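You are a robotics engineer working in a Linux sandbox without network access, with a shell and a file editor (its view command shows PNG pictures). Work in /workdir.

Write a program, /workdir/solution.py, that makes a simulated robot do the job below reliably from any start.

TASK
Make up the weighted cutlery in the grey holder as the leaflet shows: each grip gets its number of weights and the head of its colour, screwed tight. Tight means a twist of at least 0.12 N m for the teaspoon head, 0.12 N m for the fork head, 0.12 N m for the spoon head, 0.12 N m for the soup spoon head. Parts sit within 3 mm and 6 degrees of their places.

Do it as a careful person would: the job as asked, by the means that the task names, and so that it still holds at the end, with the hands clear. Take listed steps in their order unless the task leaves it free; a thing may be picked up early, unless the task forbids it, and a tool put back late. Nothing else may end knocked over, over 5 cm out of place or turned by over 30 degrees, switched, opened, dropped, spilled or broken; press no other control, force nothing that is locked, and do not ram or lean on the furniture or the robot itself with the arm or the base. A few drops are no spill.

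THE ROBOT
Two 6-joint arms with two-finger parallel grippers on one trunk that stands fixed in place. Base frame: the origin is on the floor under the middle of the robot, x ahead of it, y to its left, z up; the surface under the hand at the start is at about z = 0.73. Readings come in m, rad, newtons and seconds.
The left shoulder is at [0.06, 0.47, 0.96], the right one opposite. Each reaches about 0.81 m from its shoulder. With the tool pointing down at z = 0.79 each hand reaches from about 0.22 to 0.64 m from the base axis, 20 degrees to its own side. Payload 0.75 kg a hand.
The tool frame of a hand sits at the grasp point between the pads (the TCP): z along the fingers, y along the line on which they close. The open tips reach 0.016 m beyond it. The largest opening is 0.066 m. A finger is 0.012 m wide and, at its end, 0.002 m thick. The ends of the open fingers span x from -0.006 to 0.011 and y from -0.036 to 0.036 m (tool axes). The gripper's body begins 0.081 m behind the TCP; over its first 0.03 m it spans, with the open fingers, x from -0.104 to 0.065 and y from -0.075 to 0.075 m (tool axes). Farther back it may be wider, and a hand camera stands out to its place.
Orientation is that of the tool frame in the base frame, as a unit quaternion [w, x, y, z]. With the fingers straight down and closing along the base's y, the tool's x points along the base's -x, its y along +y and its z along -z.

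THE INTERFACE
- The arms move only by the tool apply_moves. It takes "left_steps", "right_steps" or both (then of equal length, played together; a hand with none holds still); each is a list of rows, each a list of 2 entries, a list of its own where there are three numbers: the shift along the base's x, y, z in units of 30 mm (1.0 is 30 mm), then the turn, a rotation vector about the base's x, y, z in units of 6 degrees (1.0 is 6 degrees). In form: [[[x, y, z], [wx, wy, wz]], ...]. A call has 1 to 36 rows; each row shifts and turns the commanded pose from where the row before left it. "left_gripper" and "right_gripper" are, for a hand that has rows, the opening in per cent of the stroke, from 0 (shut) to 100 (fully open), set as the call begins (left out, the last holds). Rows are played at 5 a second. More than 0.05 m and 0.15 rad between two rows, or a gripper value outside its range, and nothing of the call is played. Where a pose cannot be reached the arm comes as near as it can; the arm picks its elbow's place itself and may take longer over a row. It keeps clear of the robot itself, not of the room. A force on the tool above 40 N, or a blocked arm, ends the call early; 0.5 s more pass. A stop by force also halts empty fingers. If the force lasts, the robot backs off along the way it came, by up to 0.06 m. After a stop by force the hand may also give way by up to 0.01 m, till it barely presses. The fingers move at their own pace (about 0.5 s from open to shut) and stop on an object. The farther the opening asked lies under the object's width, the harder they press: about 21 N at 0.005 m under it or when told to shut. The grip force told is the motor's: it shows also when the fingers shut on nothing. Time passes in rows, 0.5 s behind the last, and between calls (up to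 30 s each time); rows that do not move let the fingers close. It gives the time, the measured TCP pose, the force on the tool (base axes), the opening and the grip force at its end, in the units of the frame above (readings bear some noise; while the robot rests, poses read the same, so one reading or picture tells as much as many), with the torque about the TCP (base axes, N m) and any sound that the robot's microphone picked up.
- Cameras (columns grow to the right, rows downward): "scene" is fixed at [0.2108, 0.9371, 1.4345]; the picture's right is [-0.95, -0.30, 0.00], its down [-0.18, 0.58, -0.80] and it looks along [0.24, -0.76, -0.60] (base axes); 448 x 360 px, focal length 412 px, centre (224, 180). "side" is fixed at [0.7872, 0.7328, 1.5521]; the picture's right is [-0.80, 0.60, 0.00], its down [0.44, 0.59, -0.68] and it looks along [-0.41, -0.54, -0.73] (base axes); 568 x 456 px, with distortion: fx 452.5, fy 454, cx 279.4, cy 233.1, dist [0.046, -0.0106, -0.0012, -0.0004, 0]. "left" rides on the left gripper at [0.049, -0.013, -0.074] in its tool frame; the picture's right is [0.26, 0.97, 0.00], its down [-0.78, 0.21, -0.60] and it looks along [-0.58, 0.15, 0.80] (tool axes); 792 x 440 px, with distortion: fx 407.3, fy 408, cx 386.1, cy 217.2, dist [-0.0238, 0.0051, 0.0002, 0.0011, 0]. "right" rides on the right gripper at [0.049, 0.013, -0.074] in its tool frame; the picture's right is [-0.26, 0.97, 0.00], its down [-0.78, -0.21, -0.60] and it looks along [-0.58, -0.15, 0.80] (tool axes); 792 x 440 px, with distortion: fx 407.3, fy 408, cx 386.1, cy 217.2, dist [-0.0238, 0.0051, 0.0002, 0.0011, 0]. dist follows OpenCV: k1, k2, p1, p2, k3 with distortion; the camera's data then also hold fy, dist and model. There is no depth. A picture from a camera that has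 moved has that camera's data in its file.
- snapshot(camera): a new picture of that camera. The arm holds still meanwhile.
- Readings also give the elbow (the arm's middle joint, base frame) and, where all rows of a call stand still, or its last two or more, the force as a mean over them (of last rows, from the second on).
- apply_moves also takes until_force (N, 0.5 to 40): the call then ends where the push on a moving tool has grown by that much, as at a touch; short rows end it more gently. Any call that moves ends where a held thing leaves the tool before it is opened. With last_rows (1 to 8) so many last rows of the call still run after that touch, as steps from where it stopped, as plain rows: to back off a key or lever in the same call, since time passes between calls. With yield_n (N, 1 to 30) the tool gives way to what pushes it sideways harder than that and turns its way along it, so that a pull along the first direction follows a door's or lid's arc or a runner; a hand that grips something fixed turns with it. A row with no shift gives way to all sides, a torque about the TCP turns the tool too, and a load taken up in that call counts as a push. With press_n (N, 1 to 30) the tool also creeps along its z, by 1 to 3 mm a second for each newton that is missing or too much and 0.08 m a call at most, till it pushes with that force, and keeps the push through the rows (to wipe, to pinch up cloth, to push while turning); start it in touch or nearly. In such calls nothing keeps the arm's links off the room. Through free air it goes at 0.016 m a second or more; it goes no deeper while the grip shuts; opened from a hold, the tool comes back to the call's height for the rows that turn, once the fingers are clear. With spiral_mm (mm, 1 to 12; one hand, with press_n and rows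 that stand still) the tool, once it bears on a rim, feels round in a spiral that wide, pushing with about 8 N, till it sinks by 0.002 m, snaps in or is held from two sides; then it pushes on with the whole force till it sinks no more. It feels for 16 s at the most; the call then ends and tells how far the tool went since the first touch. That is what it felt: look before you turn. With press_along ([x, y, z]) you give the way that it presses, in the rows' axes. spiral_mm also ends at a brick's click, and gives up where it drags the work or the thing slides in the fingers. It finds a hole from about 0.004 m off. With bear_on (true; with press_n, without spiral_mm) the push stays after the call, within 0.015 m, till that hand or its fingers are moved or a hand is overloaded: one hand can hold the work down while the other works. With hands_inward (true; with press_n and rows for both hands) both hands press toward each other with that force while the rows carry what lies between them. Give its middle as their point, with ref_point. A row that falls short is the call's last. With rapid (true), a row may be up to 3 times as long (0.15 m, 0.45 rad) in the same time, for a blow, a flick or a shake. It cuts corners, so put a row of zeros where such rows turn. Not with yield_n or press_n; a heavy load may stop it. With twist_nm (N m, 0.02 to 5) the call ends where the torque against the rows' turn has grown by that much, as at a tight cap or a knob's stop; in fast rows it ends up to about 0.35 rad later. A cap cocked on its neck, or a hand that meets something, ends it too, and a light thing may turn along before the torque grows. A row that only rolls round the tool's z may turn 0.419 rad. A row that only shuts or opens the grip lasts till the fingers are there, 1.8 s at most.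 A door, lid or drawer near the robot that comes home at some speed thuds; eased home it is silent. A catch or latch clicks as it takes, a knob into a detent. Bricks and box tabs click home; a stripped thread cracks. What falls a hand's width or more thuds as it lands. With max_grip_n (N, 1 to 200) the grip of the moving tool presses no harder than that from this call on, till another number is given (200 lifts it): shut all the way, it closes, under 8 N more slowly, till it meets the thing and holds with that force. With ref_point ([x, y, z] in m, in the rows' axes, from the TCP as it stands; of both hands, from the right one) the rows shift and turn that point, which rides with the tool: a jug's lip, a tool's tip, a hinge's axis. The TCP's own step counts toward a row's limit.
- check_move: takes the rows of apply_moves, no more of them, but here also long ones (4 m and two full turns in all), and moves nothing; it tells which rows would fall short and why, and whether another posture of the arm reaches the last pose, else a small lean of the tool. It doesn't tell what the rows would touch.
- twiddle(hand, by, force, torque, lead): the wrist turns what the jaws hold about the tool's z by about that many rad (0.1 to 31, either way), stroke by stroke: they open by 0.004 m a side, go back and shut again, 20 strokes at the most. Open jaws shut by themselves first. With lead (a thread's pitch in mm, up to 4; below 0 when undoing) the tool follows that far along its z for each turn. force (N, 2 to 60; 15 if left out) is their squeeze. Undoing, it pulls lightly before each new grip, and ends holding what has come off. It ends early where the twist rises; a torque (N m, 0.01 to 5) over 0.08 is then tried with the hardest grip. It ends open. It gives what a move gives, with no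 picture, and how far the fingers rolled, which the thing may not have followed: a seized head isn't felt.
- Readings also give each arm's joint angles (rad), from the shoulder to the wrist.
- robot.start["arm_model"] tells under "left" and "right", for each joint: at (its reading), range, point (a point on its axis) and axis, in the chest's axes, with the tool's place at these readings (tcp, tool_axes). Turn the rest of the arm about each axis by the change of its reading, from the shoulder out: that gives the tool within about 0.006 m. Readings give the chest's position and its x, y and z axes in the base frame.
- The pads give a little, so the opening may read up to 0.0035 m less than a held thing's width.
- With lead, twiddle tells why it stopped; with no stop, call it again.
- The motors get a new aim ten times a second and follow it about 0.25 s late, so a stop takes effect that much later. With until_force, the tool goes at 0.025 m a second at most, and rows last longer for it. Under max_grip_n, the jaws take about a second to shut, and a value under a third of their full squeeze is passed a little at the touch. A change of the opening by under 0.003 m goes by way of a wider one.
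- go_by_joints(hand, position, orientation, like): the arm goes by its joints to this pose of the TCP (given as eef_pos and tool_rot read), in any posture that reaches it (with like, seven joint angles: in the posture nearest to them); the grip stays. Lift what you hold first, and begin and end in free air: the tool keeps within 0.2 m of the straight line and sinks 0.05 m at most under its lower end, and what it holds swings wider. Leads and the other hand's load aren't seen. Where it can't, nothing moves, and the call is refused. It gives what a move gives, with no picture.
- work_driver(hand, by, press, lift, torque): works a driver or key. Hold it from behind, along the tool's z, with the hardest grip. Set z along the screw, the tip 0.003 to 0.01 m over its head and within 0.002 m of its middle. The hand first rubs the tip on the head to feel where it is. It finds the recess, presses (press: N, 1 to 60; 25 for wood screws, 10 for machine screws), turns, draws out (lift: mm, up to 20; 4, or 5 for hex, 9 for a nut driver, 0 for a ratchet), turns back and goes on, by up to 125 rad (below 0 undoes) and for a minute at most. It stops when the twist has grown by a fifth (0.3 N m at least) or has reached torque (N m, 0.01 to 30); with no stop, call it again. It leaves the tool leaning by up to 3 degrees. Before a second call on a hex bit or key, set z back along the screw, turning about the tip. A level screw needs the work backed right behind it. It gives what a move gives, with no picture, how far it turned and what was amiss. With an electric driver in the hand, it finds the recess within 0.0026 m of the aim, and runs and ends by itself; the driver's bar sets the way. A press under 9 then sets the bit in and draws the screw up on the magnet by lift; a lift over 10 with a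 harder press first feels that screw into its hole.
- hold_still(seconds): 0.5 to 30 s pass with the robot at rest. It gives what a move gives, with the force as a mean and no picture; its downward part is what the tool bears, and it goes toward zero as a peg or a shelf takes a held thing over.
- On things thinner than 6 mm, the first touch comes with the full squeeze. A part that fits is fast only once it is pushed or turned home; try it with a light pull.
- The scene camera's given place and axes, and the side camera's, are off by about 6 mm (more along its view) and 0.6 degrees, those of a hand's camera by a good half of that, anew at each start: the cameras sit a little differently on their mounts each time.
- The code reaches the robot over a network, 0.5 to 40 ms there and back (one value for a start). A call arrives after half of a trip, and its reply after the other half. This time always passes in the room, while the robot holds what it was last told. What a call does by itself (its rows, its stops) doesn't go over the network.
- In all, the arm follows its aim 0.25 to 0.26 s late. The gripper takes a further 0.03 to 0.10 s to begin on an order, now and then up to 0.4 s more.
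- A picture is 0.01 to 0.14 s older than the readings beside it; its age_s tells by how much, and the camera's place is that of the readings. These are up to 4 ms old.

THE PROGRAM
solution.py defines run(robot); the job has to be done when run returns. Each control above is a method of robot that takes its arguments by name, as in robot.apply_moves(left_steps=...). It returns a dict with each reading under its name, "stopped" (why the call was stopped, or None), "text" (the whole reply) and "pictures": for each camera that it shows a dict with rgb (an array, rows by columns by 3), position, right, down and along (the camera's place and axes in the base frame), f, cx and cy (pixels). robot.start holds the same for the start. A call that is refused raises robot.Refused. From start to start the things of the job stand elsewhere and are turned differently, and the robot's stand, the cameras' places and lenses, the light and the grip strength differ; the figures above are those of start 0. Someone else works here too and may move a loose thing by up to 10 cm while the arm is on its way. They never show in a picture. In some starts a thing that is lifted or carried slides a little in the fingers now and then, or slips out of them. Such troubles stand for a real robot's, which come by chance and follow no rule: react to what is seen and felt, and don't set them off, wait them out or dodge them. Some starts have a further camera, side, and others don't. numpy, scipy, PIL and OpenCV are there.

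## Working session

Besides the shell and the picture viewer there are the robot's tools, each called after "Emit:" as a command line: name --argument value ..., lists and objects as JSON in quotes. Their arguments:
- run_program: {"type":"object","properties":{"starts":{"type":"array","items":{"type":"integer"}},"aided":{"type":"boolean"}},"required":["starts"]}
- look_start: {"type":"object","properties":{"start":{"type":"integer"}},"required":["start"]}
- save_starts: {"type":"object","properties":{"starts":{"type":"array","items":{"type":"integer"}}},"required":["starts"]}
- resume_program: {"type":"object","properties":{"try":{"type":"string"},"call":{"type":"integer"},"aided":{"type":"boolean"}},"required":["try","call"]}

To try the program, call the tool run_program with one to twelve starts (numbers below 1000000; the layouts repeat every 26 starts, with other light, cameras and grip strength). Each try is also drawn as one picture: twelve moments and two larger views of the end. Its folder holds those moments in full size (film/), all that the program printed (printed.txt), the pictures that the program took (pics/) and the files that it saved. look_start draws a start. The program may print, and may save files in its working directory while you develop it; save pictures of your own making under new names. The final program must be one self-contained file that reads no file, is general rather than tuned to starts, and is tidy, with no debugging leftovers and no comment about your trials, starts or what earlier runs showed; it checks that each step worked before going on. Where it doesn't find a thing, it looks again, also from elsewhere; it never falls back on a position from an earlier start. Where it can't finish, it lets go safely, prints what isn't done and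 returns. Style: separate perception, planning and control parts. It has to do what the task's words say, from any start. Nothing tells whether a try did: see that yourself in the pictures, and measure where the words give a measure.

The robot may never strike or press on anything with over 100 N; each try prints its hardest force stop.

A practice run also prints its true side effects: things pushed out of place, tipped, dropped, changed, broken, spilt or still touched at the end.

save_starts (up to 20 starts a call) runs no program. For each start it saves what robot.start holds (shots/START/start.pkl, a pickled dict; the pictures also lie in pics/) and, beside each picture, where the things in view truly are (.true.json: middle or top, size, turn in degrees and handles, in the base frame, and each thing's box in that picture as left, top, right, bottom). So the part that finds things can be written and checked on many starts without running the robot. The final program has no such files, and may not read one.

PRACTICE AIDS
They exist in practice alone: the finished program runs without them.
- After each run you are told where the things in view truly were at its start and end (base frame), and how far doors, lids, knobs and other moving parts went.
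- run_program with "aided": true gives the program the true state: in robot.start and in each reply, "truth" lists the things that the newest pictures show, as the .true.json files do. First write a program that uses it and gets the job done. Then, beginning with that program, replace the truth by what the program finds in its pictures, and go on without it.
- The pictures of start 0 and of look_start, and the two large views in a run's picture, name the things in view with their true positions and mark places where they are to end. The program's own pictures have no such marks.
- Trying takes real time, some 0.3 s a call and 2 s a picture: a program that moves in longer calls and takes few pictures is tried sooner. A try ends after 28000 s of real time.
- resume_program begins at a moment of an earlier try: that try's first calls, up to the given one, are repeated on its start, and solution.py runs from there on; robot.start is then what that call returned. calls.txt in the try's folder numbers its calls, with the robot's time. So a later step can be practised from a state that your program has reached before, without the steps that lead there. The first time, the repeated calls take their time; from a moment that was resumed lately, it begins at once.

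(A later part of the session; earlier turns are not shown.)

```bash
cd /workdir && cat src/d_world.py
```

```text
# ======================================================================================
# Perception: the things on the table and the arms' errors, estimated together
# ======================================================================================

Sighting = namedtuple("Sighting", "view thing relative weights target")
JITTER = np.r_[np.full(3, 0.07 * DEG), np.full(3, 0.35 * MM)]
SIGHTING_FLOOR = np.r_[np.full(3, 0.1 * DEG), np.full(3, 0.15 * MM)]
HALF_WIDTH = {"grip": GRIP_SIDE / 2, "weight": WEIGHT_RADIUS, "head": COLLAR_RADIUS}


def freedom(tilt, yaw, level, height):
    """A spread for a twist, given in degrees and mm."""
    return np.array([tilt * DEG, tilt * DEG, yaw * DEG, level * MM, level * MM, height * MM])


class Thing:
    """Something on the table. Its pose may depart from the first guess by about its spread."""

    def __init__(self, kind, colour, frame, spread=None):
        self.kind, self.colour, self.shape = kind, colour, make_shape(kind, colour)
        self.pose = self.guess = frame
        self.spread = self.resting_spread() if spread is None else spread
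        self.seated = False
        self.misses = 0

    def __str__(self):
        return f"{self.colour} {self.kind}"

    @property
    def upright(self):
        return self.pose[2, 2] > 0.8

    @property
    def middle(self):
        return carried(self.pose, self.shape.middle)

    def cone(self, view):
        """The direction of the thing from a camera and the angle within which it lies."""
        offset = self.middle - view.camera[:3, 3]
        return unit(offset), np.arcsin(min((self.shape.radius + 5 * MM) / np.linalg.norm(offset), 1.0))

    def overlaps(self, other, view):
        (own, own_angle), (their, their_angle) = self.cone(view), other.cone(view)
        return own @ their > np.cos(own_angle + their_angle)

    def may_show_in(self, view):
        place = carried(inverse(view.camera), self.middle)
        return place[2] > 0 and view.contains(view.project(place),
                                              -view.focal[0] * self.shape.radius / max(place[2], 0.02))

    def resting_spread(self):
        if not self.upright:
            return freedom(6 if self.kind == "head" else 1, 60, 100, 3)
        if self.kind == "head":
            return freedom(0.7, 0.1, 100, 5)
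        return freedom(0.1, 0.1 if self.kind == "weight" else 60, 100, 0.15)

    def loose_spread(self):
        """How far the thing may seem off in one picture, through the camera's errors and its own."""
        return np.minimum(self.spread + freedom(0.7, 0, 3, 2), freedom(10, 15, 8, 4))


def postures(kind):
    """Ways in which a thing can rest on the table: its turn and the height of its middle."""
    middle = make_shape(kind, "wood").middle[2]
    yaws = {"grip": np.arange(0, 90, 22.5), "rack": np.arange(-90, 90, 7.5)}.get(kind, [0])
    standing = [(about(EZ, yaw * DEG), middle + base) for yaw in yaws for base in (0, PLATE_TOP)[:1 + (kind == "head")]]
    yaws = {"grip": np.arange(0, 180, 10), "head": np.arange(0, 360, 30), "weight": np.arange(0, 180, 30)}
    return standing + [(about(EZ, yaw * DEG) @ about(EY, np.pi / 2), HALF_WIDTH[kind])
                       for yaw in yaws.get(kind, [])]


def silhouette(view, things):
    """The pixels that these things cover."""
    mask, back = np.zeros(view.tints.shape, np.uint8), inverse(view.camera)
    for points in (carried(back @ thing.pose, corners) for thing in things for corners, _ in thing.shape.pieces):
        if points[:, 2].min() > 0.01:
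            hull = cv2.convexHull(np.round(view.project(points) * 4).astype(np.int32))
            cv2.fillConvexPoly(mask, hull, 1, shift=2)
    return mask


def blobs(mask, least):
    """The pixel lists of a mask's larger patches, largest first."""
    mask = cv2.morphologyEx(mask.astype(np.uint8), cv2.MORPH_OPEN, np.ones((3, 3), np.uint8))
    count, labels, stats, _ = cv2.connectedComponentsWithStats(mask, connectivity=4)
    order = [k for k in np.argsort(-stats[:, 4]) if k > 0 and stats[k, 4] >= least]
    return [cv2.findNonZero((labels == k).astype(np.uint8)).reshape(-1, 2) for k in order]


def holder_guesses(view):
    """Poses of the holder that pairs of its coloured labels suggest."""
    labels = []
    for colour in RECIPE:
        for pixels in blobs(cv2.dilate((view.tints == TINT[colour]).astype(np.uint8), np.ones((3, 3))), 150):
            points = view.on_level(pixels, TABLE_Z + PLATE_TOP)[:, :2].astype(np.float32)
            middle, sides, _ = cv2.minAreaRect(points)
            if 45 * MM < max(sides) < 75 * MM and 11 * MM < min(sides) < 26 * MM:
                labels.append((label_place(colour)[:2], np.array(middle)))
    guesses = []
    for own, seen in labels:
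        for own_other, seen_other in labels:
            gap = own[1] - own_other[1]
            if gap > 0 and abs(np.linalg.norm(seen - seen_other) / gap - 1) < 0.15:
                turn = about(EZ, heading(seen - seen_other) - np.pi / 2)
                place = (seen + seen_other - turn[:2, :2] @ (own + own_other)) / 2
                guesses.append((gap, pose(turn, [*place, TABLE_Z])))
    return [frame for _, frame in sorted(guesses, key=lambda guess: -guess[0])[:3]]


def raised_points(views):
    """Places of distinct marks that two views agree on and that lie above the table."""
    finder, matcher = cv2.SIFT_create(700), cv2.BFMatcher()
    marks = []
    for view in views:
        keys, descriptors = finder.detectAndCompute(cv2.cvtColor(view.rgb, cv2.COLOR_RGB2GRAY), None)
        if len(keys) > 10:
            rays = unit(view.rays(np.array([key.pt for key in keys]))) @ view.camera[:3, :3].T
            marks.append((view.camera[:3, 3], rays, descriptors))
    points = [np.zeros((0, 3))]
    for index, (eye, rays, descriptors) in enumerate(marks):
        for other_eye, other_rays, other_descriptors in marks[:index]:
            pairs = [(best.queryIdx, best.trainIdx) for best, second
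                     in matcher.knnMatch(descriptors, other_descriptors, 2) if best.distance < 0.8 * second.distance]
            pairs = np.array(pairs, int).reshape(-1, 2)
            a, b = rays[pairs[:, 0]], other_rays[pairs[:, 1]]
            normal = np.cross(a, b)
            square = np.sum(normal ** 2, 1) + 1e-12
            found = eye + a * (np.sum(np.cross(other_eye - eye, b) * normal, 1) / square)[:, None]
            points.append(found[(np.abs(unit(normal) @ (other_eye - eye)) < 4 * MM) & (square > 0.03)])
    points = np.concatenate(points)
    low, high = np.r_[TABLE_AREA[0], TABLE_Z + 0.045], np.r_[TABLE_AREA[1] + [0.15, 0], TABLE_Z + 0.3]
    return points[np.all((points > low) & (points < high), 1)]


def find_leaflet(views):
    """The corners of the standing leaflet, on the safe side, from the marks printed on it."""
    points = raised_points(views)
    if len(points) < 30:
        return None
    turns = about(EZ, np.arange(-45, 45.1, 1.0) * DEG) @ about(EY, LEAFLET_LEAN)
    depths = np.sort(turns[..., 0] @ points.T)
    counts = np.array([np.searchsorted(row, row + 8 * MM) - np.arange(len(row)) for row in depths])
    best, start = np.unravel_index(counts.argmax(), counts.shape)
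    normal, across, upward = turns[best].T
    sheet = points[np.abs(points @ normal - depths[best, start] - 4 * MM) < 5 * MM]
    if len(sheet) < 30:
        return None
    foot = sheet.mean(0) - upward * (sheet[:, 2].mean() - TABLE_Z) / upward[2]
    first, last = np.percentile((sheet - foot) @ across, [1, 99])
    ends = min(first - 0.02, last - LEAFLET_SIZE[0]), max(last + 0.02, first + LEAFLET_SIZE[0])
    return foot + grid(ends, [0, LEAFLET_SIZE[1]]) @ np.array([across, upward])


class World:
    """All that the pictures have shown."""

    def __init__(self, arms):
        self.arms = arms
        self.things, self.sightings = [], []
        self.holder = self.leaflet = None

    def loose(self, kind, colour=None):
        return [t for t in self.things if t.kind == kind and colour in (None, t.colour) and not t.seated]

    def replace(self, old, new):
        """Old sightings stay with the old record, where they still tell about the arms."""
        self.things = [t for t in self.things if t is not old] + ([new] if new else [])

    def hiding(self, view, thing, apart, held):
        """The solids that may hide a thing in a view, in the camera's frame, and their tints."""
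        back = inverse(view.camera)
        others = [t for t in [*self.things, *held] if t is not thing and t is not apart and t.overlaps(thing, view)]
        solids = [view.finger_solids()] + [planes_in(back @ t.pose, t.shape.solids) for t in others]
        tints = [np.full(len(solids[0]), DARK)] + [t.shape.tints for t in others]
        return np.concatenate(solids), np.concatenate(tints)

    def fit(self, thing, views, search, spread=None, apart=None, held=()):
        sights = [(view, view.camera, self.hiding(view, thing, apart, held)) for view in views]
        return Fit(thing.shape, thing.pose, thing.loose_spread() if spread is None else spread, sights, search)

    def record(self, view, thing, fit, index=0):
        weights, target = fit.evidence(index)
        turn = np.kron(np.eye(2), view.camera[:3, :3])
        white = np.linalg.inv(np.linalg.cholesky(np.eye(6) + (weights * SIGHTING_FLOOR ** 2) @ weights.T))
        self.sightings = [s for s in self.sightings if s.view is not view or s.thing is not thing]
        self.sightings.append(Sighting(view, thing, inverse(view.camera) @ fit.pose,
                                       white @ weights @ turn, white @ target))

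    def track(self, view, search=5 * MM, held=()):
        """Looks for the known things where they should be; returns the fits of those that were."""
        found = {}
        for thing in self.things:
            if thing.may_show_in(view):
                fit = self.fit(thing, [view], search, held=held)
                if fit.convincing:
                    self.record(view, thing, fit)
                    thing.misses, found[thing] = 0, fit
                elif fit.expected.sum() >= 20 and fit.quality < 0.25:
                    thing.misses += 1
        return found

    def measure(self, view, thing):
        """Fits a loose thing afresh in a close view, and takes it as moved if it is not where it was."""
        yaws = (0, -30, 30) if thing.kind == "grip" and thing.upright else (0,)
        trials = [Thing(thing.kind, thing.colour, nudged(thing.pose, freedom(0, yaw, 0, 0))) for yaw in yaws]
        fits = [self.fit(trial, [view], 9 * MM, np.minimum(trial.spread + freedom(0.3, 0, 0, 1), freedom(8, 20, 12, 4)),
                         apart=thing) for trial in trials]
        fit = max(fits, key=lambda fit: fit.quality)
        if not fit.convincing:
            return None
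        change = difference(fit.pose, thing.pose)
        if np.linalg.norm(change[3:]) > 3 * MM or np.linalg.norm(change[:3]) > 6 * DEG:
            thing, old = Thing(thing.kind, thing.colour, nudged(thing.guess, difference(
                fit.pose, thing.guess) * [0, 0, 1, 1, 1, 0])), thing
            thing.pose = fit.pose
            self.replace(old, thing)
        self.record(view, thing, fit)
        return thing

    def held_pose(self, view, thing, expected):
        """Where a held thing is in the tool frame, as seen near where it is expected, or None."""
        camera = view.arm.camera_mount()
        probe = Thing(thing.kind, thing.colour, view.camera @ inverse(camera) @ expected)
        sights = [(view, camera, self.hiding(view, probe, None, ()))]
        spread = np.r_[np.array([1, 8, 1]) * DEG, np.array([8, 1.2, 8]) * MM]
        fit = Fit(thing.shape, expected, spread, sights, 5 * MM)
        if fit.quality < 0.7:
            wider = Fit(thing.shape, fit.pose, 2 * spread, sights, 12 * MM)
            fit = max(fit, wider, key=lambda fit: fit.matched.sum())
        return fit.pose if fit.convincing else None

    def sight_holder(self, view):
        """Finds the holder in a view by its labels, however far off the camera still is."""
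        for frame in holder_guesses(view):
            candidate = Thing("holder", "grey", frame)
            fit = self.fit(candidate, [view], 8 * MM, freedom(4, 4, 20, 20), apart=self.holder)
            if fit.convincing and fit.matched.sum() >= 80:
                if self.holder is None:
                    self.holder = candidate
                    self.things.append(candidate)
                self.record(view, self.holder, fit)
                return True
        return False

    def behind_leaflet(self, view, point):
        if self.leaflet is None:
            return False
        corner, eye = self.leaflet[0], view.camera[:3, 3]
        sides = np.c_[self.leaflet[1] - corner, self.leaflet[2] - corner, eye - point]
        shares = np.linalg.solve(sides, eye - corner)
        return bool(np.all((shares > 0) & (shares < 1)))

    def candidates(self, view, pixels, tint):
        """The things and postures whose silhouettes best match a patch of a tint."""
        kinds = [("rack", "wood")] * (tint == WOOD) + [("weight", "brass")] * (tint == GOLD)
        kinds += [(kind, colour) for kind in ("grip", "head") for colour in RECIPE if TINT[colour] == tint]
        ranked = []
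        for kind, colour in kinds:
            shape = make_shape(kind, colour)
            for turn, height in postures(kind):
                middle = view.on_level(pixels.mean(0), TABLE_Z + height)
                inside = np.all((middle[:2] > TABLE_AREA[0]) & (middle[:2] < TABLE_AREA[1]))
                if inside and not self.behind_leaflet(view, middle):
                    thing = Thing(kind, colour, pose(turn, middle - turn @ shape.middle))
                    mask = silhouette(view, [thing])
                    shared = np.count_nonzero(mask[pixels[:, 1], pixels[:, 0]])
                    overlap = shared / (cv2.countNonZero(mask) + len(pixels) - shared)
                    ranked.append((overlap + 0.1 * thing.upright, thing))
        ranked.sort(key=lambda entry: -entry[0])
        return [thing for overlap, thing in ranked[:4] if overlap > 0.55]

    def discover(self, views):
        """Adds things for the coloured patches that no known thing accounts for."""
        found = []
        for view in views:
            for tint in (WOOD, RED, GREEN, BLUE, GOLD):
                known = silhouette(view, [t for t in self.things if tint in t.shape.tints])
                fresh = (view.tints == tint) & (cv2.dilate(known, np.ones((7, 7))) == 0)
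                for pixels in blobs(fresh, 1500 if tint == WOOD else 70):
                    thing = self.identify(self.candidates(view, pixels, tint), view, views)
                    found += [thing] if thing else []
        return found

    def identify(self, candidates, source, views):
        """Keeps the candidate that the views bear out best, if they bear it out at all."""
        trials = []
        for thing in candidates:
            spread = np.minimum(thing.spread, freedom(6, 20, 15, 5))
            first = self.fit(thing, [source], 7 * MM, spread)
            if first.convincing:
                thing.pose = first.pose
                showing = [view for view in views if view is source or thing.may_show_in(view)]
                trials.append((thing, showing, self.fit(thing, showing, 6 * MM, spread)))
        if not trials:
            return None
        thing, views, fit = max(trials, key=lambda trial: trial[2].quality + 0.05 * trial[0].upright)
        thing.pose = fit.pose
        views = [view for view, count in zip(views, fit.expected) if count >= 12]
        singles = [self.fit(thing, [view], 5 * MM) for view in views]
        good = [single.convincing for single in singles]
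        sure = sum(good) >= 2 and np.mean(good) >= 0.6 or good == [True] and singles[0].beyond_doubt
        if not sure:
            return None
        if thing.kind != "weight":
            self.things = [t for t in self.things if t not in self.loose(thing.kind, thing.colour)]
        self.things.append(thing)
        for view, single in zip(views, singles):
            if single.convincing:
                self.record(view, thing, single)
        return thing

    def solve(self, rounds=2):
        """Adjusts the arms' errors, each view's jitter and the things' poses to all sightings."""
        if not self.sightings:
            return
        views = list(dict.fromkeys(s.view for s in self.sightings))
        things = list(dict.fromkeys(s.thing for s in self.sightings))
        arms = list(self.arms.values())
        by_view = np.array([views.index(s.view) for s in self.sightings])
        by_thing = np.array([things.index(s.thing) for s in self.sightings])
        by_arm = np.array([arms.index(s.view.arm) for s in self.sightings])
        relative, weights, target = (np.array([s[k] for s in self.sightings]) for k in (2, 3, 4))
        first_thing = 18 * len(arms) + 6 * len(views)
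        columns = np.c_[18 * by_arm[:, None] + np.arange(18), 18 * len(arms) + 6 * by_view[:, None] + np.arange(6),
                        first_thing + 6 * by_thing[:, None] + np.arange(6)]
        spreads = np.concatenate([JITTER] * len(views) + [t.spread for t in things])
        prior = sparse.block_diag([arm.information for arm in arms] + [sparse.diags(spreads ** -2.0)], "csr")
        for _ in range(rounds):
            cameras, slopes = (part[by_view] for part in self.place_cameras(views))
            poses = np.array([t.pose for t in things])[by_thing]
            misfit = times(weights, difference(inverse(cameras) @ poses, relative)) - target
            on_thing = weights @ np.kron(np.eye(2), transposed(cameras[:, :3, :3]))
            on_view = -on_thing
            on_view[..., :3] += on_thing[..., 3:] @ cross_matrix(poses[:, :3, 3] - cameras[:, :3, 3])
            trust = (1 + np.sum(misfit ** 2, 1) / 16) ** -0.5
            entries = np.concatenate([on_view @ slopes, on_view, on_thing], 2) * trust[:, None, None]
            table = sparse.csr_matrix((entries.ravel(), np.repeat(columns, 6, 0).ravel(),
                                       np.arange(0, entries.size + 1, 30)), (misfit.size, prior.shape[0]))
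            drift = np.concatenate([arm.errors - arm.prior for arm in arms] + [view.jitter for view in views]
                                   + [difference(t.pose, t.guess) for t in things])
            pull = table.T @ (misfit * trust[:, None]).ravel() + prior @ drift
            step = -spsolve((table.T @ table + prior).tocsc(), pull)
            for arm, change in zip(arms, step[:18 * len(arms)].reshape(-1, 18)):
                arm.errors = arm.errors + change
            for view, change in zip(views, step[18 * len(arms):first_thing].reshape(-1, 6)):
                view.jitter = view.jitter + change
            for thing, change in zip(things, step[first_thing:].reshape(-1, 6)):
                thing.pose = nudged(thing.pose, change)
        self.place_cameras(views)

    def place_cameras(self, views):
        """Brings the views' camera poses up to date; returns them and their slopes in the arms' errors."""
        cameras, slopes = np.zeros((len(views), 4, 4)), np.zeros((len(views), 6, 18))
        for arm in self.arms.values():
            own = [k for k, view in enumerate(views) if view.arm is arm]
            if own:
                cameras[own], slopes[own] = arm.camera(np.array([views[k].joints for k in own]),
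                                                       np.array([views[k].read for k in own]))
        cameras = nudged(cameras, np.array([view.jitter for view in views]))
        for view, camera in zip(views, cameras):
            view.camera = camera
        return cameras, slopes

    def calibrate(self, views):
        """Learns the arms' errors from the holder alone; says whether each arm has seen it."""
        seen = [view for view in views if self.sight_holder(view)]
        self.solve(25)
        self.place_cameras(views)
        return all(any(view.arm is arm for view in seen) for arm in self.arms.values())

    def take_stock(self, views):
        """Finds all things in a series of views, in passes that each sharpen the cameras' poses."""
        for _ in range(2):
            self.discover(views)
            for view in views:
                self.track(view, 7 * MM)
            self.solve(6)
            self.place_cameras(views)
```

```bash
cd /workdir && cat src/e_planning.py
```

```text
# ======================================================================================
# Planning: clearances, routes and viewpoints
# ======================================================================================

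OPEN = 66 * MM
PLATFORM_FRONT, PLATFORM_TOP = 0.19, 0.84
HAND_BOXES = [box(np.multiply(low, MM), np.multiply(high, MM)) for low, high in (
    ([-104, -75, -150], [65, 75, -81]), ([35, -28, -95], [63, 28, -66]), ([-50, -50, -245], [50, 50, -150]))]
BODY_MARGIN = 4 * MM


def skin(corners, spacing):
    """Points on the faces of the box around some corners."""
    low, high = corners.min(0), corners.max(0)
    points = grid(*[np.linspace(a, b, int(np.ceil((b - a) / spacing)) + 1) for a, b in zip(low, high)])
    return points[np.any((points == low) | (points == high), 1)]


def head_profiles(colour):
    """(radius, z) profiles of the room that a head's stub, collar, stem and bowl take up as it turns."""
    top, wide = HEAD_LENGTH[colour], BOWL_RADIUS[colour]
    neck = 58 * MM
    bowl = [(max(wide * np.sin(a) ** 0.7, 4 * MM), neck + (top - neck) * (1 - np.cos(a)) / 2)
            for a in np.linspace(0, 3.14, 9)]
    if colour == "green":
        bowl = [(5 * MM, neck)] + [(wide, z) for z in np.linspace(neck + 16 * MM, top, 7)]
    return ([(STUB_RADIUS, z) for z in np.linspace(0, STUB_LENGTH, 3)],
            [(COLLAR_RADIUS, z) for z in np.linspace(STUB_LENGTH, COLLAR_TOP, 3)],
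            [(5 * MM, z) for z in np.linspace(COLLAR_TOP, neck, 5)], bowl)


@functools.cache
def bulk(kind, colour):
    """A thing as clouds of surface points, one for each convex part."""
    if kind == "head":
        return [lathe(profile, 14) for profile in head_profiles(colour)]
    if kind == "weight":
        return [lathe([(WEIGHT_RADIUS, z) for z in np.linspace(0, WEIGHT_LENGTH, 4)], 10)]
    shape = make_shape(kind, colour)
    return [skin(corners, 7.5 * MM) for corners, tint in shape.pieces if kind != "holder" or tint == DARK]


def surface(thing):
    return carried(thing.pose, np.concatenate(bulk(thing.kind, thing.colour)))


def bounding_planes(corners):
    """Twelve planes around a cloud of points that is roughly round about z."""
    normals = np.r_[lathe([(1, 0)], 8), [EZ, -EZ, EZ, -EZ]]
    return np.c_[normals, -(corners @ normals.T).max(0)]


class Figure:
    """The hand at an opening, with what it holds, as convex solids in the tool frame."""

    def __init__(self, width, load=None, held_at=None):
        pieces = finger_bodies(width) + HAND_BOXES
        solids = [faces(corners) for corners in pieces]
        margins = [0, 0, 0, 0] + [BODY_MARGIN] * len(HAND_BOXES)
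        self.corners = np.concatenate(pieces)
        self.margins = np.repeat(margins, 8)
        for cloud in bulk(load.kind, load.colour) if load else []:
            solids.append(planes_in(held_at, bounding_planes(cloud)))
            margins.append(0)
            self.corners = np.r_[self.corners, carried(held_at, cloud)]
        self.margins = np.r_[self.margins, np.zeros(len(self.corners) - len(self.margins))]
        self.solids = np.array(solids) - np.multiply.outer(margins, [0, 0, 0, 1])[:, None]


@functools.cache
def bare_hand(width):
    return Figure(width)


class Room:
    """What there is to keep clear of."""

    def __init__(self, clouds):
        self.clouds = clouds
        self.points = np.concatenate([np.zeros((0, 3)), *clouds.values()])

    @classmethod
    def of(cls, world):
        clouds = {thing: surface(thing) for thing in world.things}
        if world.leaflet is not None:
            corner, sides = world.leaflet[0], world.leaflet[[1, 2]] - world.leaflet[0]
            clouds["leaflet"] = corner + grid(np.linspace(0, 1, 32), np.linspace(0, 1, 22)) @ sides
        return cls(clouds)

    def without(self, thing):
        return Room({key: cloud for key, cloud in self.clouds.items() if key is not thing})

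    def along_with(self, thing):
        return Room({**self.clouds, thing: surface(thing)})

    def clearance(self, figure, tools):
        """For each tool pose, the least distance from the figure to anything, up to 50 mm."""
        corners = carried(tools, figure.corners)
        x, y, z = np.moveaxis(corners, -1, 0)
        fixed = np.minimum(np.minimum(z - TABLE_Z, np.maximum(x - PLATFORM_FRONT, z - PLATFORM_TOP)),
                           np.maximum(TABLE_AREA[1, 1] + 0.03 - y, z - 1.0))
        least = np.minimum((fixed - figure.margins).min(1), 0.05)
        planes = figure.solids.transpose(1, 0, 2).reshape(-1, 4).astype(np.float32)
        for k, tool in enumerate(tools):
            low, high = corners[k].min(0) - least[k], corners[k].max(0) + least[k]
            near = self.points[np.all((self.points > low) & (self.points < high), 1)]
            if len(near) and least[k] > 0:
                local = carried(inverse(tool), near).astype(np.float32)
                depths = (planes[:, :3] @ local.T + planes[:, 3:]).reshape(12, -1)
                least[k] = min(least[k], depths.max(0).min())
        return least


def line(start, end, step=0.01):
    """Tool poses along the straight way from one pose to another, both included."""
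    twist = difference(end, start)
    count = int(max(np.linalg.norm(twist[3:]) / step, np.linalg.norm(twist[:3]) / (5 * step))) + 2
    return nudged(start, np.outer(np.linspace(0, 1, count), twist))


def joint_line(start, end):
    return np.linspace(start, end, int(np.abs(end - start).max() / 0.04) + 2)


def route(arm, room, figure, start, goal, wanted=0.02):
    """The lowest clear way between two postures, as legs of joint angles: up, across and down."""
    ends = arm.true_pose(np.array([start, goal]))
    at_ends = room.clearance(figure, ends) - 1 * MM
    for level in ends[:, 2, 3].min() + np.arange(0, 0.33, 0.025):
        for pull in (0.0, 0.5):
            legs = []
            for joints, end in zip((start, goal), ends):
                inward = unit((arm.shoulder - end[:3, 3]) * [1, 1, 0])
                rise = max(level - end[2, 3], 0.0)
                leg = arm.joints_for(line(end, shifted(end, rise * (EZ + pull * inward)))) if rise else joints[None]
                legs.append(np.r_[joints[None], leg[1:]])
            if any(len(leg) > 1 and arm.slack(leg[1:]).min() < -0.05 for leg in legs):
                continue
            legs = [legs[0], joint_line(legs[0][-1], legs[1][-1]), legs[1][::-1]]
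            tools = arm.true_pose(np.concatenate(legs))
            apart = np.linalg.norm(difference(tools[:, None], ends) * [0.1, 0.1, 0.1, 1, 1, 1], axis=-1)
            needed = np.minimum((at_ends + 0.2 * np.maximum(apart - 0.025, 0)).min(1), wanted)
            if all(np.all(room.clearance(figure, tools[k::4]) >= needed[k::4]) for k in (2, 0, 1, 3)):
                return [leg for leg in legs if len(leg) > 1]
    return None


def parking(arm):
    """A posture that keeps the hand high and out of the other arm's way."""
    return arm.joints_for(pose(tool_turn(0.0, 0.0), arm.shoulder + [0.24, 0.03 * np.sign(arm.shoulder[1]), 0.09]))


class Lookout:
    """Chooses high viewpoints for an arm's camera that show what has been seen least."""

    def __init__(self, arm):
        self.arm = arm
        side = np.sign(arm.shoulder[1])
        choices = grid(np.arange(0.24, 0.6, 0.08), side * np.arange(-0.04, 0.6, 0.09), [1.0, 1.07],
                       np.array([-100, -50, 0, 50, 100]) * DEG, np.array([-25, -5, 15]) * DEG)
        azimuth = heading(choices[:, :2] - arm.shoulder[:2]) + choices[:, 3]
        joints = arm.joints_for(pose(tool_turn(azimuth, choices[:, 4]), choices[:, :3]))
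        self.postures = joints[arm.slack(joints) > 0.15]
        self.used = np.zeros((0, 6))

    def shown(self, sample, points, joints):
        """How well each posture would show each point, judged with the fingers of a sample view."""
        cameras = self.arm.true_pose(joints) @ self.arm.camera_mount()
        places = carried(inverse(cameras), points)
        pixels = sample.project(places)
        free = sample.sample(sample.free_of_fingers(), pixels, cv2.INTER_NEAREST)
        distance = np.linalg.norm(places, axis=-1)
        steep = (cameras[:, None, 2, 3] - points[:, 2]) / distance
        return free * sample.contains(pixels, 15) * (places[..., 2] > 0) * np.minimum(0.42 * steep / distance, 1)

    def choose(self, room, sample, points, need):
        """The next posture, and how well it shows each point."""
        shown = self.shown(sample, points, self.postures)
        novelty = np.min([np.full(len(self.postures), 1.5)]
                         + [np.linalg.norm((self.postures - used) * [2, 1, 1, 1, 1, 0.5], axis=1)
                            for used in self.used], 0)
        for k in np.argsort(-(shown @ need) * novelty ** 0.5):
            if room.clearance(bare_hand(OPEN), self.arm.true_pose(self.postures[k][None]))[0] > 0.03:
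                self.used = np.r_[self.used, self.postures[k][None]]
                return self.postures[k], shown[k]


# ======================================================================================
# Planning: grasps and transfers
# ======================================================================================

Grasp = namedtuple("Grasp", "height depth lean")
Transfer = namedtuple("Transfer", "arm held pick score")
STAND_OFF, LIFT, SPARE_OPENING = 45 * MM, 25 * MM, 18 * MM


def tool_on_part(grasp, azimuth):
    """The tool's pose in a part's frame: the pads, at the grasp's depth, cross the axis at its height."""
    turn = tool_turn(azimuth, grasp.lean)
    return pose(turn, EZ * grasp.height - turn @ np.array([PAD_X, 0, grasp.depth]))


def grasps_for(thing):
    """Ways to hold a part, the most natural first."""
    if thing.upright:
        leans = {"head": [50, 55, 45, 60, 65]}.get(thing.kind, [10, 0, 20, 30, -10, 40, -20, 48, -30, 55])
        height, depth = {"grip": (92, 2), "weight": (14.5, 10), "head": (22.5, 6)}[thing.kind]
    else:
        leans = [50, 55, 60, 45, 70, 80, -40, -50]
        height, depth = {"grip": (75, 7), "weight": (13, 10), "head": (22.5, 7)}[thing.kind]
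    return [Grasp(height * MM, depth * MM, lean * DEG) for lean in leans]


def azimuths(kind):
    return np.arange(0, 360, 90 if kind == "grip" else 12) * DEG


def opening_for(thing):
    return 2 * HALF_WIDTH[thing.kind] + SPARE_OPENING


def backed(tool, distance=STAND_OFF):
    return shifted(tool, -distance * tool[..., :3, 2])


def merits(arm, stages):
    """How good each of several candidates is; minus infinity where it can't be done.

    A stage is (room, figure, tool poses, least clearance), with one pose for each candidate.
    """
    joints = np.array([arm.joints_for(tools) for _, _, tools, _ in stages])
    slack = arm.slack(joints).min(0)
    fit = (slack > 0.04) & (np.abs(joints - joints[0]).max((0, 2)) < 0.9)
    spare = np.full(len(slack), 10 * MM)
    for room, figure, tools, least in stages:
        if fit.any():
            spare[fit] = np.minimum(spare[fit], room.clearance(figure, tools[fit]) - least)
            fit &= spare > 0
    twist = np.nan_to_num(np.abs(joints[0][:, [3, 5]])) @ [0.25, 0.12]
    return np.where(fit, np.sqrt(np.maximum(spare, 0) / (10 * MM)) + np.minimum(slack / 0.3, 1) - twist, -np.inf)


class Place:
    """Where a part is to go: a pose on an anchor, and how high over that pose it waits to be aimed."""

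    def __init__(self, anchor, offset, hover):
        self.anchor, self.offset, self.hover = anchor, offset, hover

    @property
    def pose(self):
        return self.anchor.pose @ self.offset if self.anchor else self.offset

    def choices(self, arm, room, thing, held):
        """Tool poses that put a held part here, and their merits."""
        tools = self.pose @ pose(about(EZ, azimuths(thing.kind))) @ inverse(held)
        hand, laden = bare_hand(opening_for(thing)), Figure(2 * HALF_WIDTH[thing.kind], thing, held)
        return tools, merits(arm, [(room, hand, tools, 1 * MM), (room, hand, backed(tools, 30 * MM), 3 * MM),
                                   (room, laden, shifted(tools, EZ * self.hover), 3 * MM)])


def plan_pick(arm, room, thing, grasp):
    """The best tool pose to take a part with, and its merit; the room includes the part."""
    tools = thing.pose @ tool_on_part(grasp, azimuths(thing.kind))
    hand = bare_hand(opening_for(thing))
    scores = merits(arm, [(room, hand, tools, 1.5 * MM), (room, hand, backed(tools, STAND_OFF / 2), 2 * MM),
                          (room, hand, backed(tools), 4 * MM),
                          (room.without(thing), hand, shifted(tools, EZ * LIFT), 2 * MM)])
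    return tools[scores.argmax()], scores.max()


def plan_transfer(arms, room, thing, place):
    """The best way for one arm to take a part to a place, or None."""
    best = None
    for rank, grasp in enumerate(grasps_for(thing)):
        for arm in arms:
            if best and best.score > 3.8 - 0.1 * rank:
                return best
            pick, score = plan_pick(arm, room, thing, grasp)
            if np.isfinite(score):
                held = inverse(pick) @ thing.pose
                score += place.choices(arm, room.without(thing), thing, held)[1].max() - 0.1 * rank
                if score > (best.score if best else -np.inf):
                    best = Transfer(arm, held, pick, score)
    return best


def free_places(room, thing):
    """Places on the table, in reach of both arms, where a part could stand for a while; best first."""
    spots = grid(np.arange(0.28, 0.50, 0.03), np.arange(-0.30, 0.40, 0.03), [TABLE_Z])
    gaps = np.array([np.linalg.norm(room.points[:, :2] - spot[:2], axis=1).min(initial=1.0) for spot in spots])
    scores = np.minimum(gaps, 0.09) - 0.15 * np.linalg.norm(spots[:, :2] - [0.35, 0.0], axis=1)
    chosen = []
    for spot in spots[[k for k in np.argsort(-scores) if gaps[k] > 0.04]]:
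        if all(np.linalg.norm(spot - other) > 0.055 for other in chosen):
            chosen.append(spot)
    yaws = np.array([0, 30, 60] if thing.kind == "grip" else [0]) * DEG
    return [Place(None, pose(about(EZ, yaw), spot), 15 * MM) for spot in chosen[:12] for yaw in yaws]


def plan_relay(arms, room, thing, place):
    """A transfer to a free place from which the part can then reach its place, and that free place."""
    for stop in free_places(room.without(thing), thing):
        there = Thing(thing.kind, thing.colour, stop.pose)
        if place is None or plan_transfer(arms, room.without(thing).along_with(there), there, place):
            transfer = plan_transfer(arms, room, thing, stop)
            if transfer:
                return transfer, stop
    return None, None
```

```bash
cd /workdir && cat src/f_control.py src/g_job.py tools/dev.py tools/off.py tools/lib.py tools/build.py tmp/e1.py tmp/t8.py
```

```text
# ======================================================================================
# Control
# ======================================================================================

class Setback(Exception):
    """A step did not go as planned."""


class Hand:
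    """Moves one arm along paths of joint readings.

    Each joint trails its command by its friction band, so the command leads by that band in the
    direction of travel. What offset remains is taken from the last reading.
    """

    ROW_SHIFT, ROW_TURN = 0.03, 6 * DEG

    def __init__(self, robot, arm):
        self.robot, self.arm, self.name = robot, arm, arm.hand
        self.reading = robot.start
        self.command = pose_read(self.reading, self.name)
        self.band = np.zeros(6)
        self.lead = np.zeros(6)

    @property
    def joints(self):
        """The joint angles that give the pose as it is read, which is finer than their own reading."""
        fine = self.arm.backward(pose_read(self.reading, self.name))
        coarse = joints_read(self.reading, self.name)
        return fine if np.abs(fine - coarse).max() < 0.05 else coarse

    @property
    def tool(self):
        return self.arm.true_pose(self.joints)

    @property
    def width(self):
        return self.reading[self.name + "_grip_width"]

    def send(self, poses, opening=None, **options):
        """Plays commanded poses as rows; says whether they all ran."""
        if opening is not None:
            options[self.name + "_gripper"] = float(np.clip(100 * opening / OPEN, 0, 100))
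        for first in range(0, len(poses), 36):
            part = poses[first:first + 36]
            twists = difference(part, np.r_[self.command[None], part[:-1]])
            rows = [[list(t[3:] / self.ROW_SHIFT), list(t[:3] / self.ROW_TURN)] for t in twists]
            self.reading = self.robot.apply_moves(**{self.name + "_steps": rows}, **options)
            self.command = part[-1]
            if self.reading["stopped"] or "out of reach" in self.reading["text"]:
                self.command, self.lead = pose_read(self.reading, self.name), np.zeros(6)
                return False
        return True

    def follow(self, path, pace=1.0, rest=0, **options):
        """Goes along a path that begins where the arm is; at pace 1 a row is 40 mm or 7.5 degrees."""
        now = self.joints
        path = np.r_[now[None], path[1:]]
        tools = self.arm.forward(path)
        steps = np.linalg.norm(difference(tools[1:], tools[:-1]).reshape(-1, 2, 3), axis=2)
        run = np.r_[0, np.cumsum((steps / [7.5 * DEG, 0.04]).max(1))] / pace
        count = int(np.ceil(run[-1])) + 2 * (run[-1] > 1.5)
        speeds = np.minimum(np.minimum(np.arange(count), np.arange(count)[::-1]) + 1, 3)
        aims = np.transpose([np.interp(run[-1] * np.cumsum(speeds) / speeds.sum(), run, q) for q in path.T])
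        offset = self.arm.backward(self.command) - now - self.lead
        commands = []
        for before, aim in zip([now, *aims], aims):
            self.lead = np.where(np.abs(aim - before) > 0.0005, np.sign(aim - before) * self.band, self.lead)
            commands.append(aim + np.nan_to_num(offset) + self.lead)
        return self.send(self.arm.forward(np.array(commands + commands[-1:] * rest)), **options)

    def learn_friction(self):
        """Rocks every joint a little, in free air, to see how far each trails its command."""
        middle, lags = self.arm.backward(self.command), []
        for way in ([-0.02, -0.04, -0.02, 0, 0, 0, 0], [0.02, 0.04, 0.02, 0, 0, 0, 0]):
            self.send(self.arm.forward(middle + np.array(way)[:, None]))
            lags.append(middle - self.joints)
        self.band = np.clip((lags[0] - lags[1]) / 2, 0, [0.003, 0.025, 0.008, 0.006, 0.007, 0.002])
        self.lead = -self.band

    def straight(self, tool, pace=0.5, rest=3, **options):
        """Goes straight to a true pose of the tool."""
        path = self.arm.joints_for(line(self.tool, tool, 0.005))
        if not np.isfinite(path).all():
            raise Setback("a pose is out of reach")
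        return self.follow(path, pace, rest, **options)

    def settle(self, tool, tolerance, weights=(1, 1, 1), tries=4):
        """Corrects until the tool reads as being at a pose; gives what error is left."""
        for attempt in range(tries + 1):
            error = np.linalg.norm(difference(self.tool, tool)[3:] * weights)
            if error < tolerance or attempt == tries or not self.straight(tool):
                return error

    def set_opening(self, opening, rows=3, **options):
        self.send(np.array([self.command] * rows), opening, **options)

    def look(self):
        picture = self.robot.snapshot(camera=self.name)
        self.reading = {**self.reading, **picture}
        return View(self.arm, self.reading, picture["pictures"][self.name])
# ======================================================================================
# The job
# ======================================================================================

class Workshop:
    """The two hands, what they know of the table, and the steps of handling a part."""

    def __init__(self, robot):
        self.arms = {name: Arm(name, robot.start) for name in HANDS}
        self.hands = {name: Hand(robot, arm) for name, arm in self.arms.items()}
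        self.world = World(self.arms)
        self.lookouts = {name: Lookout(arm) for name, arm in self.arms.items()}
        self.samples = {name: View(arm, robot.start, robot.start["pictures"][name])
                        for name, arm in self.arms.items()}

    @property
    def room(self):
        return Room.of(self.world)

    def travel(self, hand, goal, figure, opening=None, pace=1.0):
        legs = route(hand.arm, self.room, figure, hand.joints, goal)
        if legs is None:
            raise Setback("there is no clear way")
        for leg in legs:
            if not hand.follow(leg, pace, 2 * (leg is legs[-1]), opening=opening if leg is legs[-1] else None):
                raise Setback("the arm was stopped on its way")

    def take(self, name):
        """Parks the other hand and gives the named one."""
        for other, hand in self.hands.items():
            if other != name and np.abs(hand.joints - parking(hand.arm)).max() > 0.2:
                self.travel(hand, parking(hand.arm), bare_hand(round(hand.width, 3)))
        return self.hands[name]

    def look_over(self, name, points, count, fading=0.35):
        """Pictures from above that together show the points best."""
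        hand, need, views = self.take(name), np.ones(len(points)), []
        for _ in range(count):
            posture, shown = self.lookouts[name].choose(self.room, self.samples[name], points, need)
            need *= fading ** shown
            self.travel(hand, posture, bare_hand(round(hand.width, 3)), OPEN)
            views.append(hand.look())
        return views

    def survey(self):
        table = grid(*[np.arange(low + 0.05, high - 0.05, 0.03) for low, high in TABLE_AREA.T], [TABLE_Z])
        views = []
        for name in HANDS:
            self.take(name).learn_friction()
            own = table[table[:, 1] * np.sign(self.arms[name].shoulder[1]) > -0.12]
            views += self.look_over(name, own, 6)
            fit_mount(self.arms[name], views[-6:])
        self.world.place_cameras(views)
        self.world.calibrate(views)
        for name in HANDS[::-1]:
            views += self.look_over(name, surface(self.world.holder)[::12], 2, 1.0)
        self.world.calibrate(views)
        self.world.leaflet = find_leaflet(views)
        self.world.take_stock(views)
        return views

    def pick(self, thing, transfer):
        """Takes a part and lifts it a little; gives its pose in the tool frame."""
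        hand, opening = self.take(transfer.arm.hand), opening_for(thing)
        self.travel(hand, hand.arm.joints_for(backed(transfer.pick)), bare_hand(opening), opening)
        view = hand.look()
        seen = self.world.measure(view, thing)
        if seen is None:
            self.world.replace(thing, None)
            raise Setback(f"the {thing} is not where it was")
        self.world.track(view)
        self.world.solve()
        if seen is not thing:
            raise Setback(f"the {thing} has shifted")
        part = view.local(thing.pose)
        tool = part @ inverse(transfer.held)
        hand.straight(backed(tool, 12 * MM))
        hand.straight(tool)
        error = hand.settle(tool, 1.2 * MM, tries=2)
        held = inverse(hand.tool) @ part
        held[1, 3] = 0.0
        hand.set_opening(0.0, 5)
        note("pick", thing, "error", error / MM, difference(hand.tool, tool) * U, "width", hand.width, hand.reading[hand.name + "_grip_force"])
        self.world.replace(thing, None)
        hand.straight(shifted(hand.tool, EZ * LIFT), rest=0)
        return held

    def aim(self, hand, thing, held, place):
        """Brings a held part over its place and looks; gives its pose in the tool and the tool's goal."""
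        tools, scores = place.choices(hand.arm, self.room, thing, held)
        if not np.isfinite(scores.max()):
            raise Setback(f"the {thing} can't be brought to its place as it is held")
        goal = tools[scores.argmax()]
        yaw = inverse(place.pose) @ goal @ held
        self.travel(hand, hand.arm.joints_for(shifted(goal, EZ * place.hover)),
                    Figure(2 * HALF_WIDTH[thing.kind], thing, held), pace=0.8)
        view = hand.look()
        seen = self.world.held_pose(view, thing, held)
        note("held", None if seen is None else difference(seen, held) * U)
        held = held if seen is None else seen
        found = self.world.track(view, held=[Thing(thing.kind, thing.colour, hand.tool @ held)])
        self.world.solve()
        note("anchor", place.anchor in found, view.jitter * U)
        return held, view.local(place.pose @ yaw) @ inverse(held)
# ---- development only ----
import pickle, time, traceback
np.set_printoptions(precision=2, suppress=True, linewidth=200)
LOG = []
class Rec:
    def __init__(s, robot):
        s._r = robot; s.start = robot.start; s.Refused = robot.Refused; s._log('start', {}, robot.start)
    def _log(s, name, kw, r):
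        d = {k: v for k, v in r.items() if k != 'pictures'}
        d['pictures'] = {c: {**p, 'rgb': cv2.imencode('.png', p['rgb'])[1] if name == 'start' else None} for c, p in r.get('pictures', {}).items()}
        d['call'] = name; d['kw'] = kw; LOG.append(d)
    def __getattr__(s, name):
        f = getattr(s._r, name)
        def call(**kw):
            r = f(**kw); s._log(name, kw, r); return r
        return call
def dump(**kw):
    pickle.dump(LOG, open('log.pkl', 'wb')); pickle.dump(kw, open('extra.pkl', 'wb'))
def state(w):
    return dict(things=[(t.kind, t.colour, t.pose, t.seated) for t in w.things], leaflet=w.leaflet, errors={h: a.errors for h, a in w.arms.items()})
U = np.r_[[1 / DEG] * 3, [1000] * 3]
NOTES = []
def note(*a):
    NOTES.append(f'[{len(LOG) - 1}] ' + ' '.join(f'{x:.4g}' if isinstance(x, float) else str(x) for x in a))
    open('notes.txt', 'a').write(NOTES[-1] + '\n')
import sys,os,time; sys.path.insert(0,'/workdir/tools'); sys.path.insert(0,'/workdir/tmp')
os.system('python3 /workdir/tools/build.py >/dev/null')
from lib import *
import sol as S
from sol import *
np.set_printoptions(precision=2,suppress=True,linewidth=200)
def baviews():
    V,X=pickle.load(open('/workdir/tmp/ba_004_start22.pkl','rb'))
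    st=load(22); arms={h:Arm(h,st) for h in HANDS}; out=[]
    for v in V:
        w=View(arms[v['h']],v['d'],v['p']); w.true=pose(v['Rt'],v['tt']); w.nobs=v['nobs']; out.append(w)
    return arms,out,V[0]['d']['truth']
def draw(view,cam,items,sc=1,im=None):
    im=cv2.resize(view.rgb,None,fx=sc,fy=sc,interpolation=cv2.INTER_CUBIC) if im is None else im
    for shape,P in items:
        _,px,n,_=outline(view,shape,inverse(cam)@P)
        for a in px: 
            x,y=((a+.5)*sc-.5).round().astype(int); im[max(y-1,0):y+1,max(x-1,0):x+1]=(255,0,255)
    return im
def crop(view,cam,P,shape,half=60,sc=4,items=None):
    c=view.project(carried(inverse(cam)@P,shape.middle)); im=draw(view,cam,items or [(shape,P)],sc)
    im=np.pad(im,((half*sc,)*2,(half*sc,)*2,(0,0))); x,y=(np.clip(c,0,view.size-1)*sc).astype(int)
    return im[y:y+2*half*sc,x:x+2*half*sc]
def fing(view): return (view.finger_solids(),np.full(4,DARK))
def compare(w,T,verbose=False):
    out=[]; used=set()
    for t in T:
        k=t['name'].split()[-1]; c=np.array(t['centre'])
        if k not in('grip','weight','head'): continue
        def cen(x): return carried(x.pose,EZ*{'grip':GRIP_LENGTH,'weight':WEIGHT_LENGTH,'head':t['size'][2]}[k]/2)
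        L=[x for x in w.things if x.kind==k]
        x=min(L,key=lambda x:np.linalg.norm(cen(x)-c)) if L else None
        if x is None or np.linalg.norm(cen(x)-c)>.02: out.append(f'MISSING {t["name"]} {c}'); continue
        d=(cen(x)-c)*1000; y=wrapped(heading(x.pose[:3,0])/DEG-t['yaw'],90) if k=='grip' else 0
        if verbose or np.abs(d).max()>1.5 or abs(y)>3: out.append(f'{x} {d.round(1)} yaw {y:.0f}')
    n={k:len([x for x in w.things if x.kind==k]) for k in('grip','weight','head','rack','holder')}
    return f'{list(n.values())} lying {[str(x) for x in w.things if not x.upright]} '+'; '.join(out)
def loadrun(run):
    d=f'/workdir/runs/{run}'; L=pickle.load(open(d+'/log.pkl','rb')); last={}
    files=iter(sorted((f for f in glob.glob(d+'/pics/*.png') if not os.path.basename(f).startswith('000')),key=lambda f:int(os.path.basename(f).split('_')[0])))
    for i,l in enumerate(L):
        for c,p in l['pictures'].items():
            if p['rgb'] is not None: p['rgb']=cv2.imdecode(p['rgb'],1)
            else: p['file']=next(files,None)
        last={**last,**l}; L[i]=last
    return L,pickle.load(open(d+'/extra.pkl','rb'))
def pic(l):
    (c,p),=l['pictures'].items()
    if p['rgb'] is None: p['rgb']=np.array(Image.open(p['file']).convert('RGB'))
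    return c,p
def runviews(run,n=None):
    L,X=loadrun(run); arms={h:Arm(h,L[0]) for h in HANDS}; V=[]
    for i,l in enumerate(L):
        if l['call']=='snapshot' and (n is None or len(V)<n):
            c,p=pic(l); v=View(arms[c],l,p); v.call=i; V.append(v)
    return L,X,arms,V
import pickle, json, glob, os, numpy as np, cv2
from PIL import Image
def load(s): return pickle.load(open(f'/workdir/shots/{s}/start.pkl','rb'))
def truth(s):
    out=[]
    for f in glob.glob(f'/workdir/shots/{s}/pics/*.true.json'):
        for t in json.load(open(f))['things']:
            if not any(o['name']==t['name'] and np.allclose(o.get('centre',o.get('top')),t.get('centre',t.get('top')),atol=1e-3) for o in out): out.append(t)
    return out
def sheet(ims,cols,path,scale=1,labels=None):
    h=max(i.shape[0] for i in ims); w=max(i.shape[1] for i in ims)
    rows=(len(ims)+cols-1)//cols
    S=np.zeros((rows*h,cols*w,3),np.uint8)
    for k,i in enumerate(ims):
        i=np.ascontiguousarray(i)
        if labels: 
            i=i.copy(); cv2.putText(i,str(labels[k]),(4,16),0,0.55,(255,0,255),2)
        S[k//cols*h:k//cols*h+i.shape[0],k%cols*w:k%cols*w+i.shape[1]]=i
    if scale!=1: S=cv2.resize(S,None,fx=scale,fy=scale,interpolation=cv2.INTER_CUBIC if scale>1 else cv2.INTER_AREA)
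    Image.fromarray(S).save(path)
def proj(p,X):
    X=np.asarray(X,float); R=np.array([p['right'],p['down'],p['along']]); c=(X-p['position'])@R.T
    x=c[...,0]/c[...,2]; y=c[...,1]/c[...,2]; k=p.get('dist',np.zeros(5)); r2=x*x+y*y
    rad=1+k[0]*r2+k[1]*r2*r2
    xd=x*rad+2*k[2]*x*y+k[3]*(r2+2*x*x); yd=y*rad+k[2]*(r2+2*y*y)+2*k[3]*x*y
    return np.stack([p['f']*xd+p['cx'],p.get('fy',p['f'])*yd+p['cy']],-1)
def top(p,z=0.73,xr=(0.15,0.9),yr=(-0.6,0.7),res=0.002):
    xs=np.arange(xr[1],xr[0],-res); ys=np.arange(yr[1],yr[0],-res)
    G=np.stack([*np.meshgrid(xs,ys,indexing='ij'),np.full((len(xs),len(ys)),z)],-1)
    uv=proj(p,G).astype(np.float32)
    return cv2.remap(p['rgb'],uv[...,0]-.5,uv[...,1]-.5,cv2.INTER_CUBIC)
import sys,glob
parts=sorted(glob.glob('/workdir/src/[a-z]_*.py'))
src='\n\n'.join(open(p).read().rstrip('\n')+'\n' for p in parts)
open('/workdir/tmp/sol.py','w').write(src)
if len(sys.argv)>1:
    extra=''.join('\n\n'+open(p).read() for p in sys.argv[1:] if p!='final')
    open('/workdir/solution.py','w').write(src+extra)
print(len(src.splitlines()),'lines')
def run(robot):
    robot = Rec(robot); t0 = time.time(); F = []
    w = Workshop(robot)
    try:
        w.survey()
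        print('survey', time.time() - t0, [len([x for x in w.world.things if x.kind == k]) for k in ('grip', 'weight', 'head', 'rack')], [str(x) for x in w.world.things if not x.upright])
        for name in HANDS:
            h = w.take(name); a = h.arm
            for r, lean in ((0.33, 0), (0.58, 45)):
                az = -np.sign(a.shoulder[1]) * 0.6
                q = a.joints_for(pose(tool_turn(az, lean * DEG), a.shoulder + [r * np.cos(az), r * np.sin(az), 0.02]))
                w.travel(h, q)
                for d in (0.04, 0, -0.04, 0, 0.004, 0.008, 0.012, 0.016):
                    h.send(np.array([a.forward(q + d)] * 1))
                    q1 = h.joints; F.append((name, r, d, q + d - q1, h.reading[name + '_force'], h.reading[name + '_torque']))
                    if d in (0.04, -0.04):
                        h.reading = robot.hold_still(seconds=2); F.append((name, r, 'w', q + d - h.joints, h.reading[name + '_force'], h.reading[name + '_torque']))
    except Exception:
        traceback.print_exc()
    dump(F=F, **state(w.world))
from off import *
import sys
def world_of(run):
    L,X=loadrun(run); arms={h:Arm(h,L[0]) for h in HANDS}; w=World(arms); w.leaflet=X['leaflet']
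    for h in HANDS: arms[h].errors=X['errors'][h]
    for k,c,p,s in X['things']:
        w.things.append(Thing(k,c,p))
        if k=='holder': w.holder=w.things[-1]
    return w
if __name__=='__main__':
  for run in sys.argv[1:]:
    w=world_of(run); arms=list(w.arms.values())
    def go(t,place):
        t0=time.time(); room=Room.of(w); p=plan_transfer(arms,room,t,place); stop=None
        if p is None: p,stop=plan_relay(arms,room,t,place)
        print(t,t.pose[:2,3],'->',place.pose[:2,3],p and (p.arm.hand,round(p.score,2),'lean',round(np.arccos(-p.pick[2,2])/DEG)),stop and stop.pose[:2,3],'%.1fs'%(time.time()-t0))
        w.replace(t,None)
    G={}
    for c in RECIPE:
        pl=Place(w.holder,pose(place=socket_place(c)),SOCKET_RIM-PLATE_TOP+12*MM); go(w.loose('grip',c)[0],pl)
        G[c]=Thing('grip',c,pl.pose); G[c].seated=True; w.things.append(G[c])
    for c,n in RECIPE.items():
        for _ in range(n): go(max(w.loose('weight'),key=lambda t:t.pose[1,3]),Place(G[c],pose(place=EZ*(GRIP_LENGTH-6*MM)),26*MM))
    for c in RECIPE:
        for t in w.loose('head',c): go(t,Place(G[c],pose(place=EZ*(GRIP_LENGTH-6*MM)),26*MM))
```

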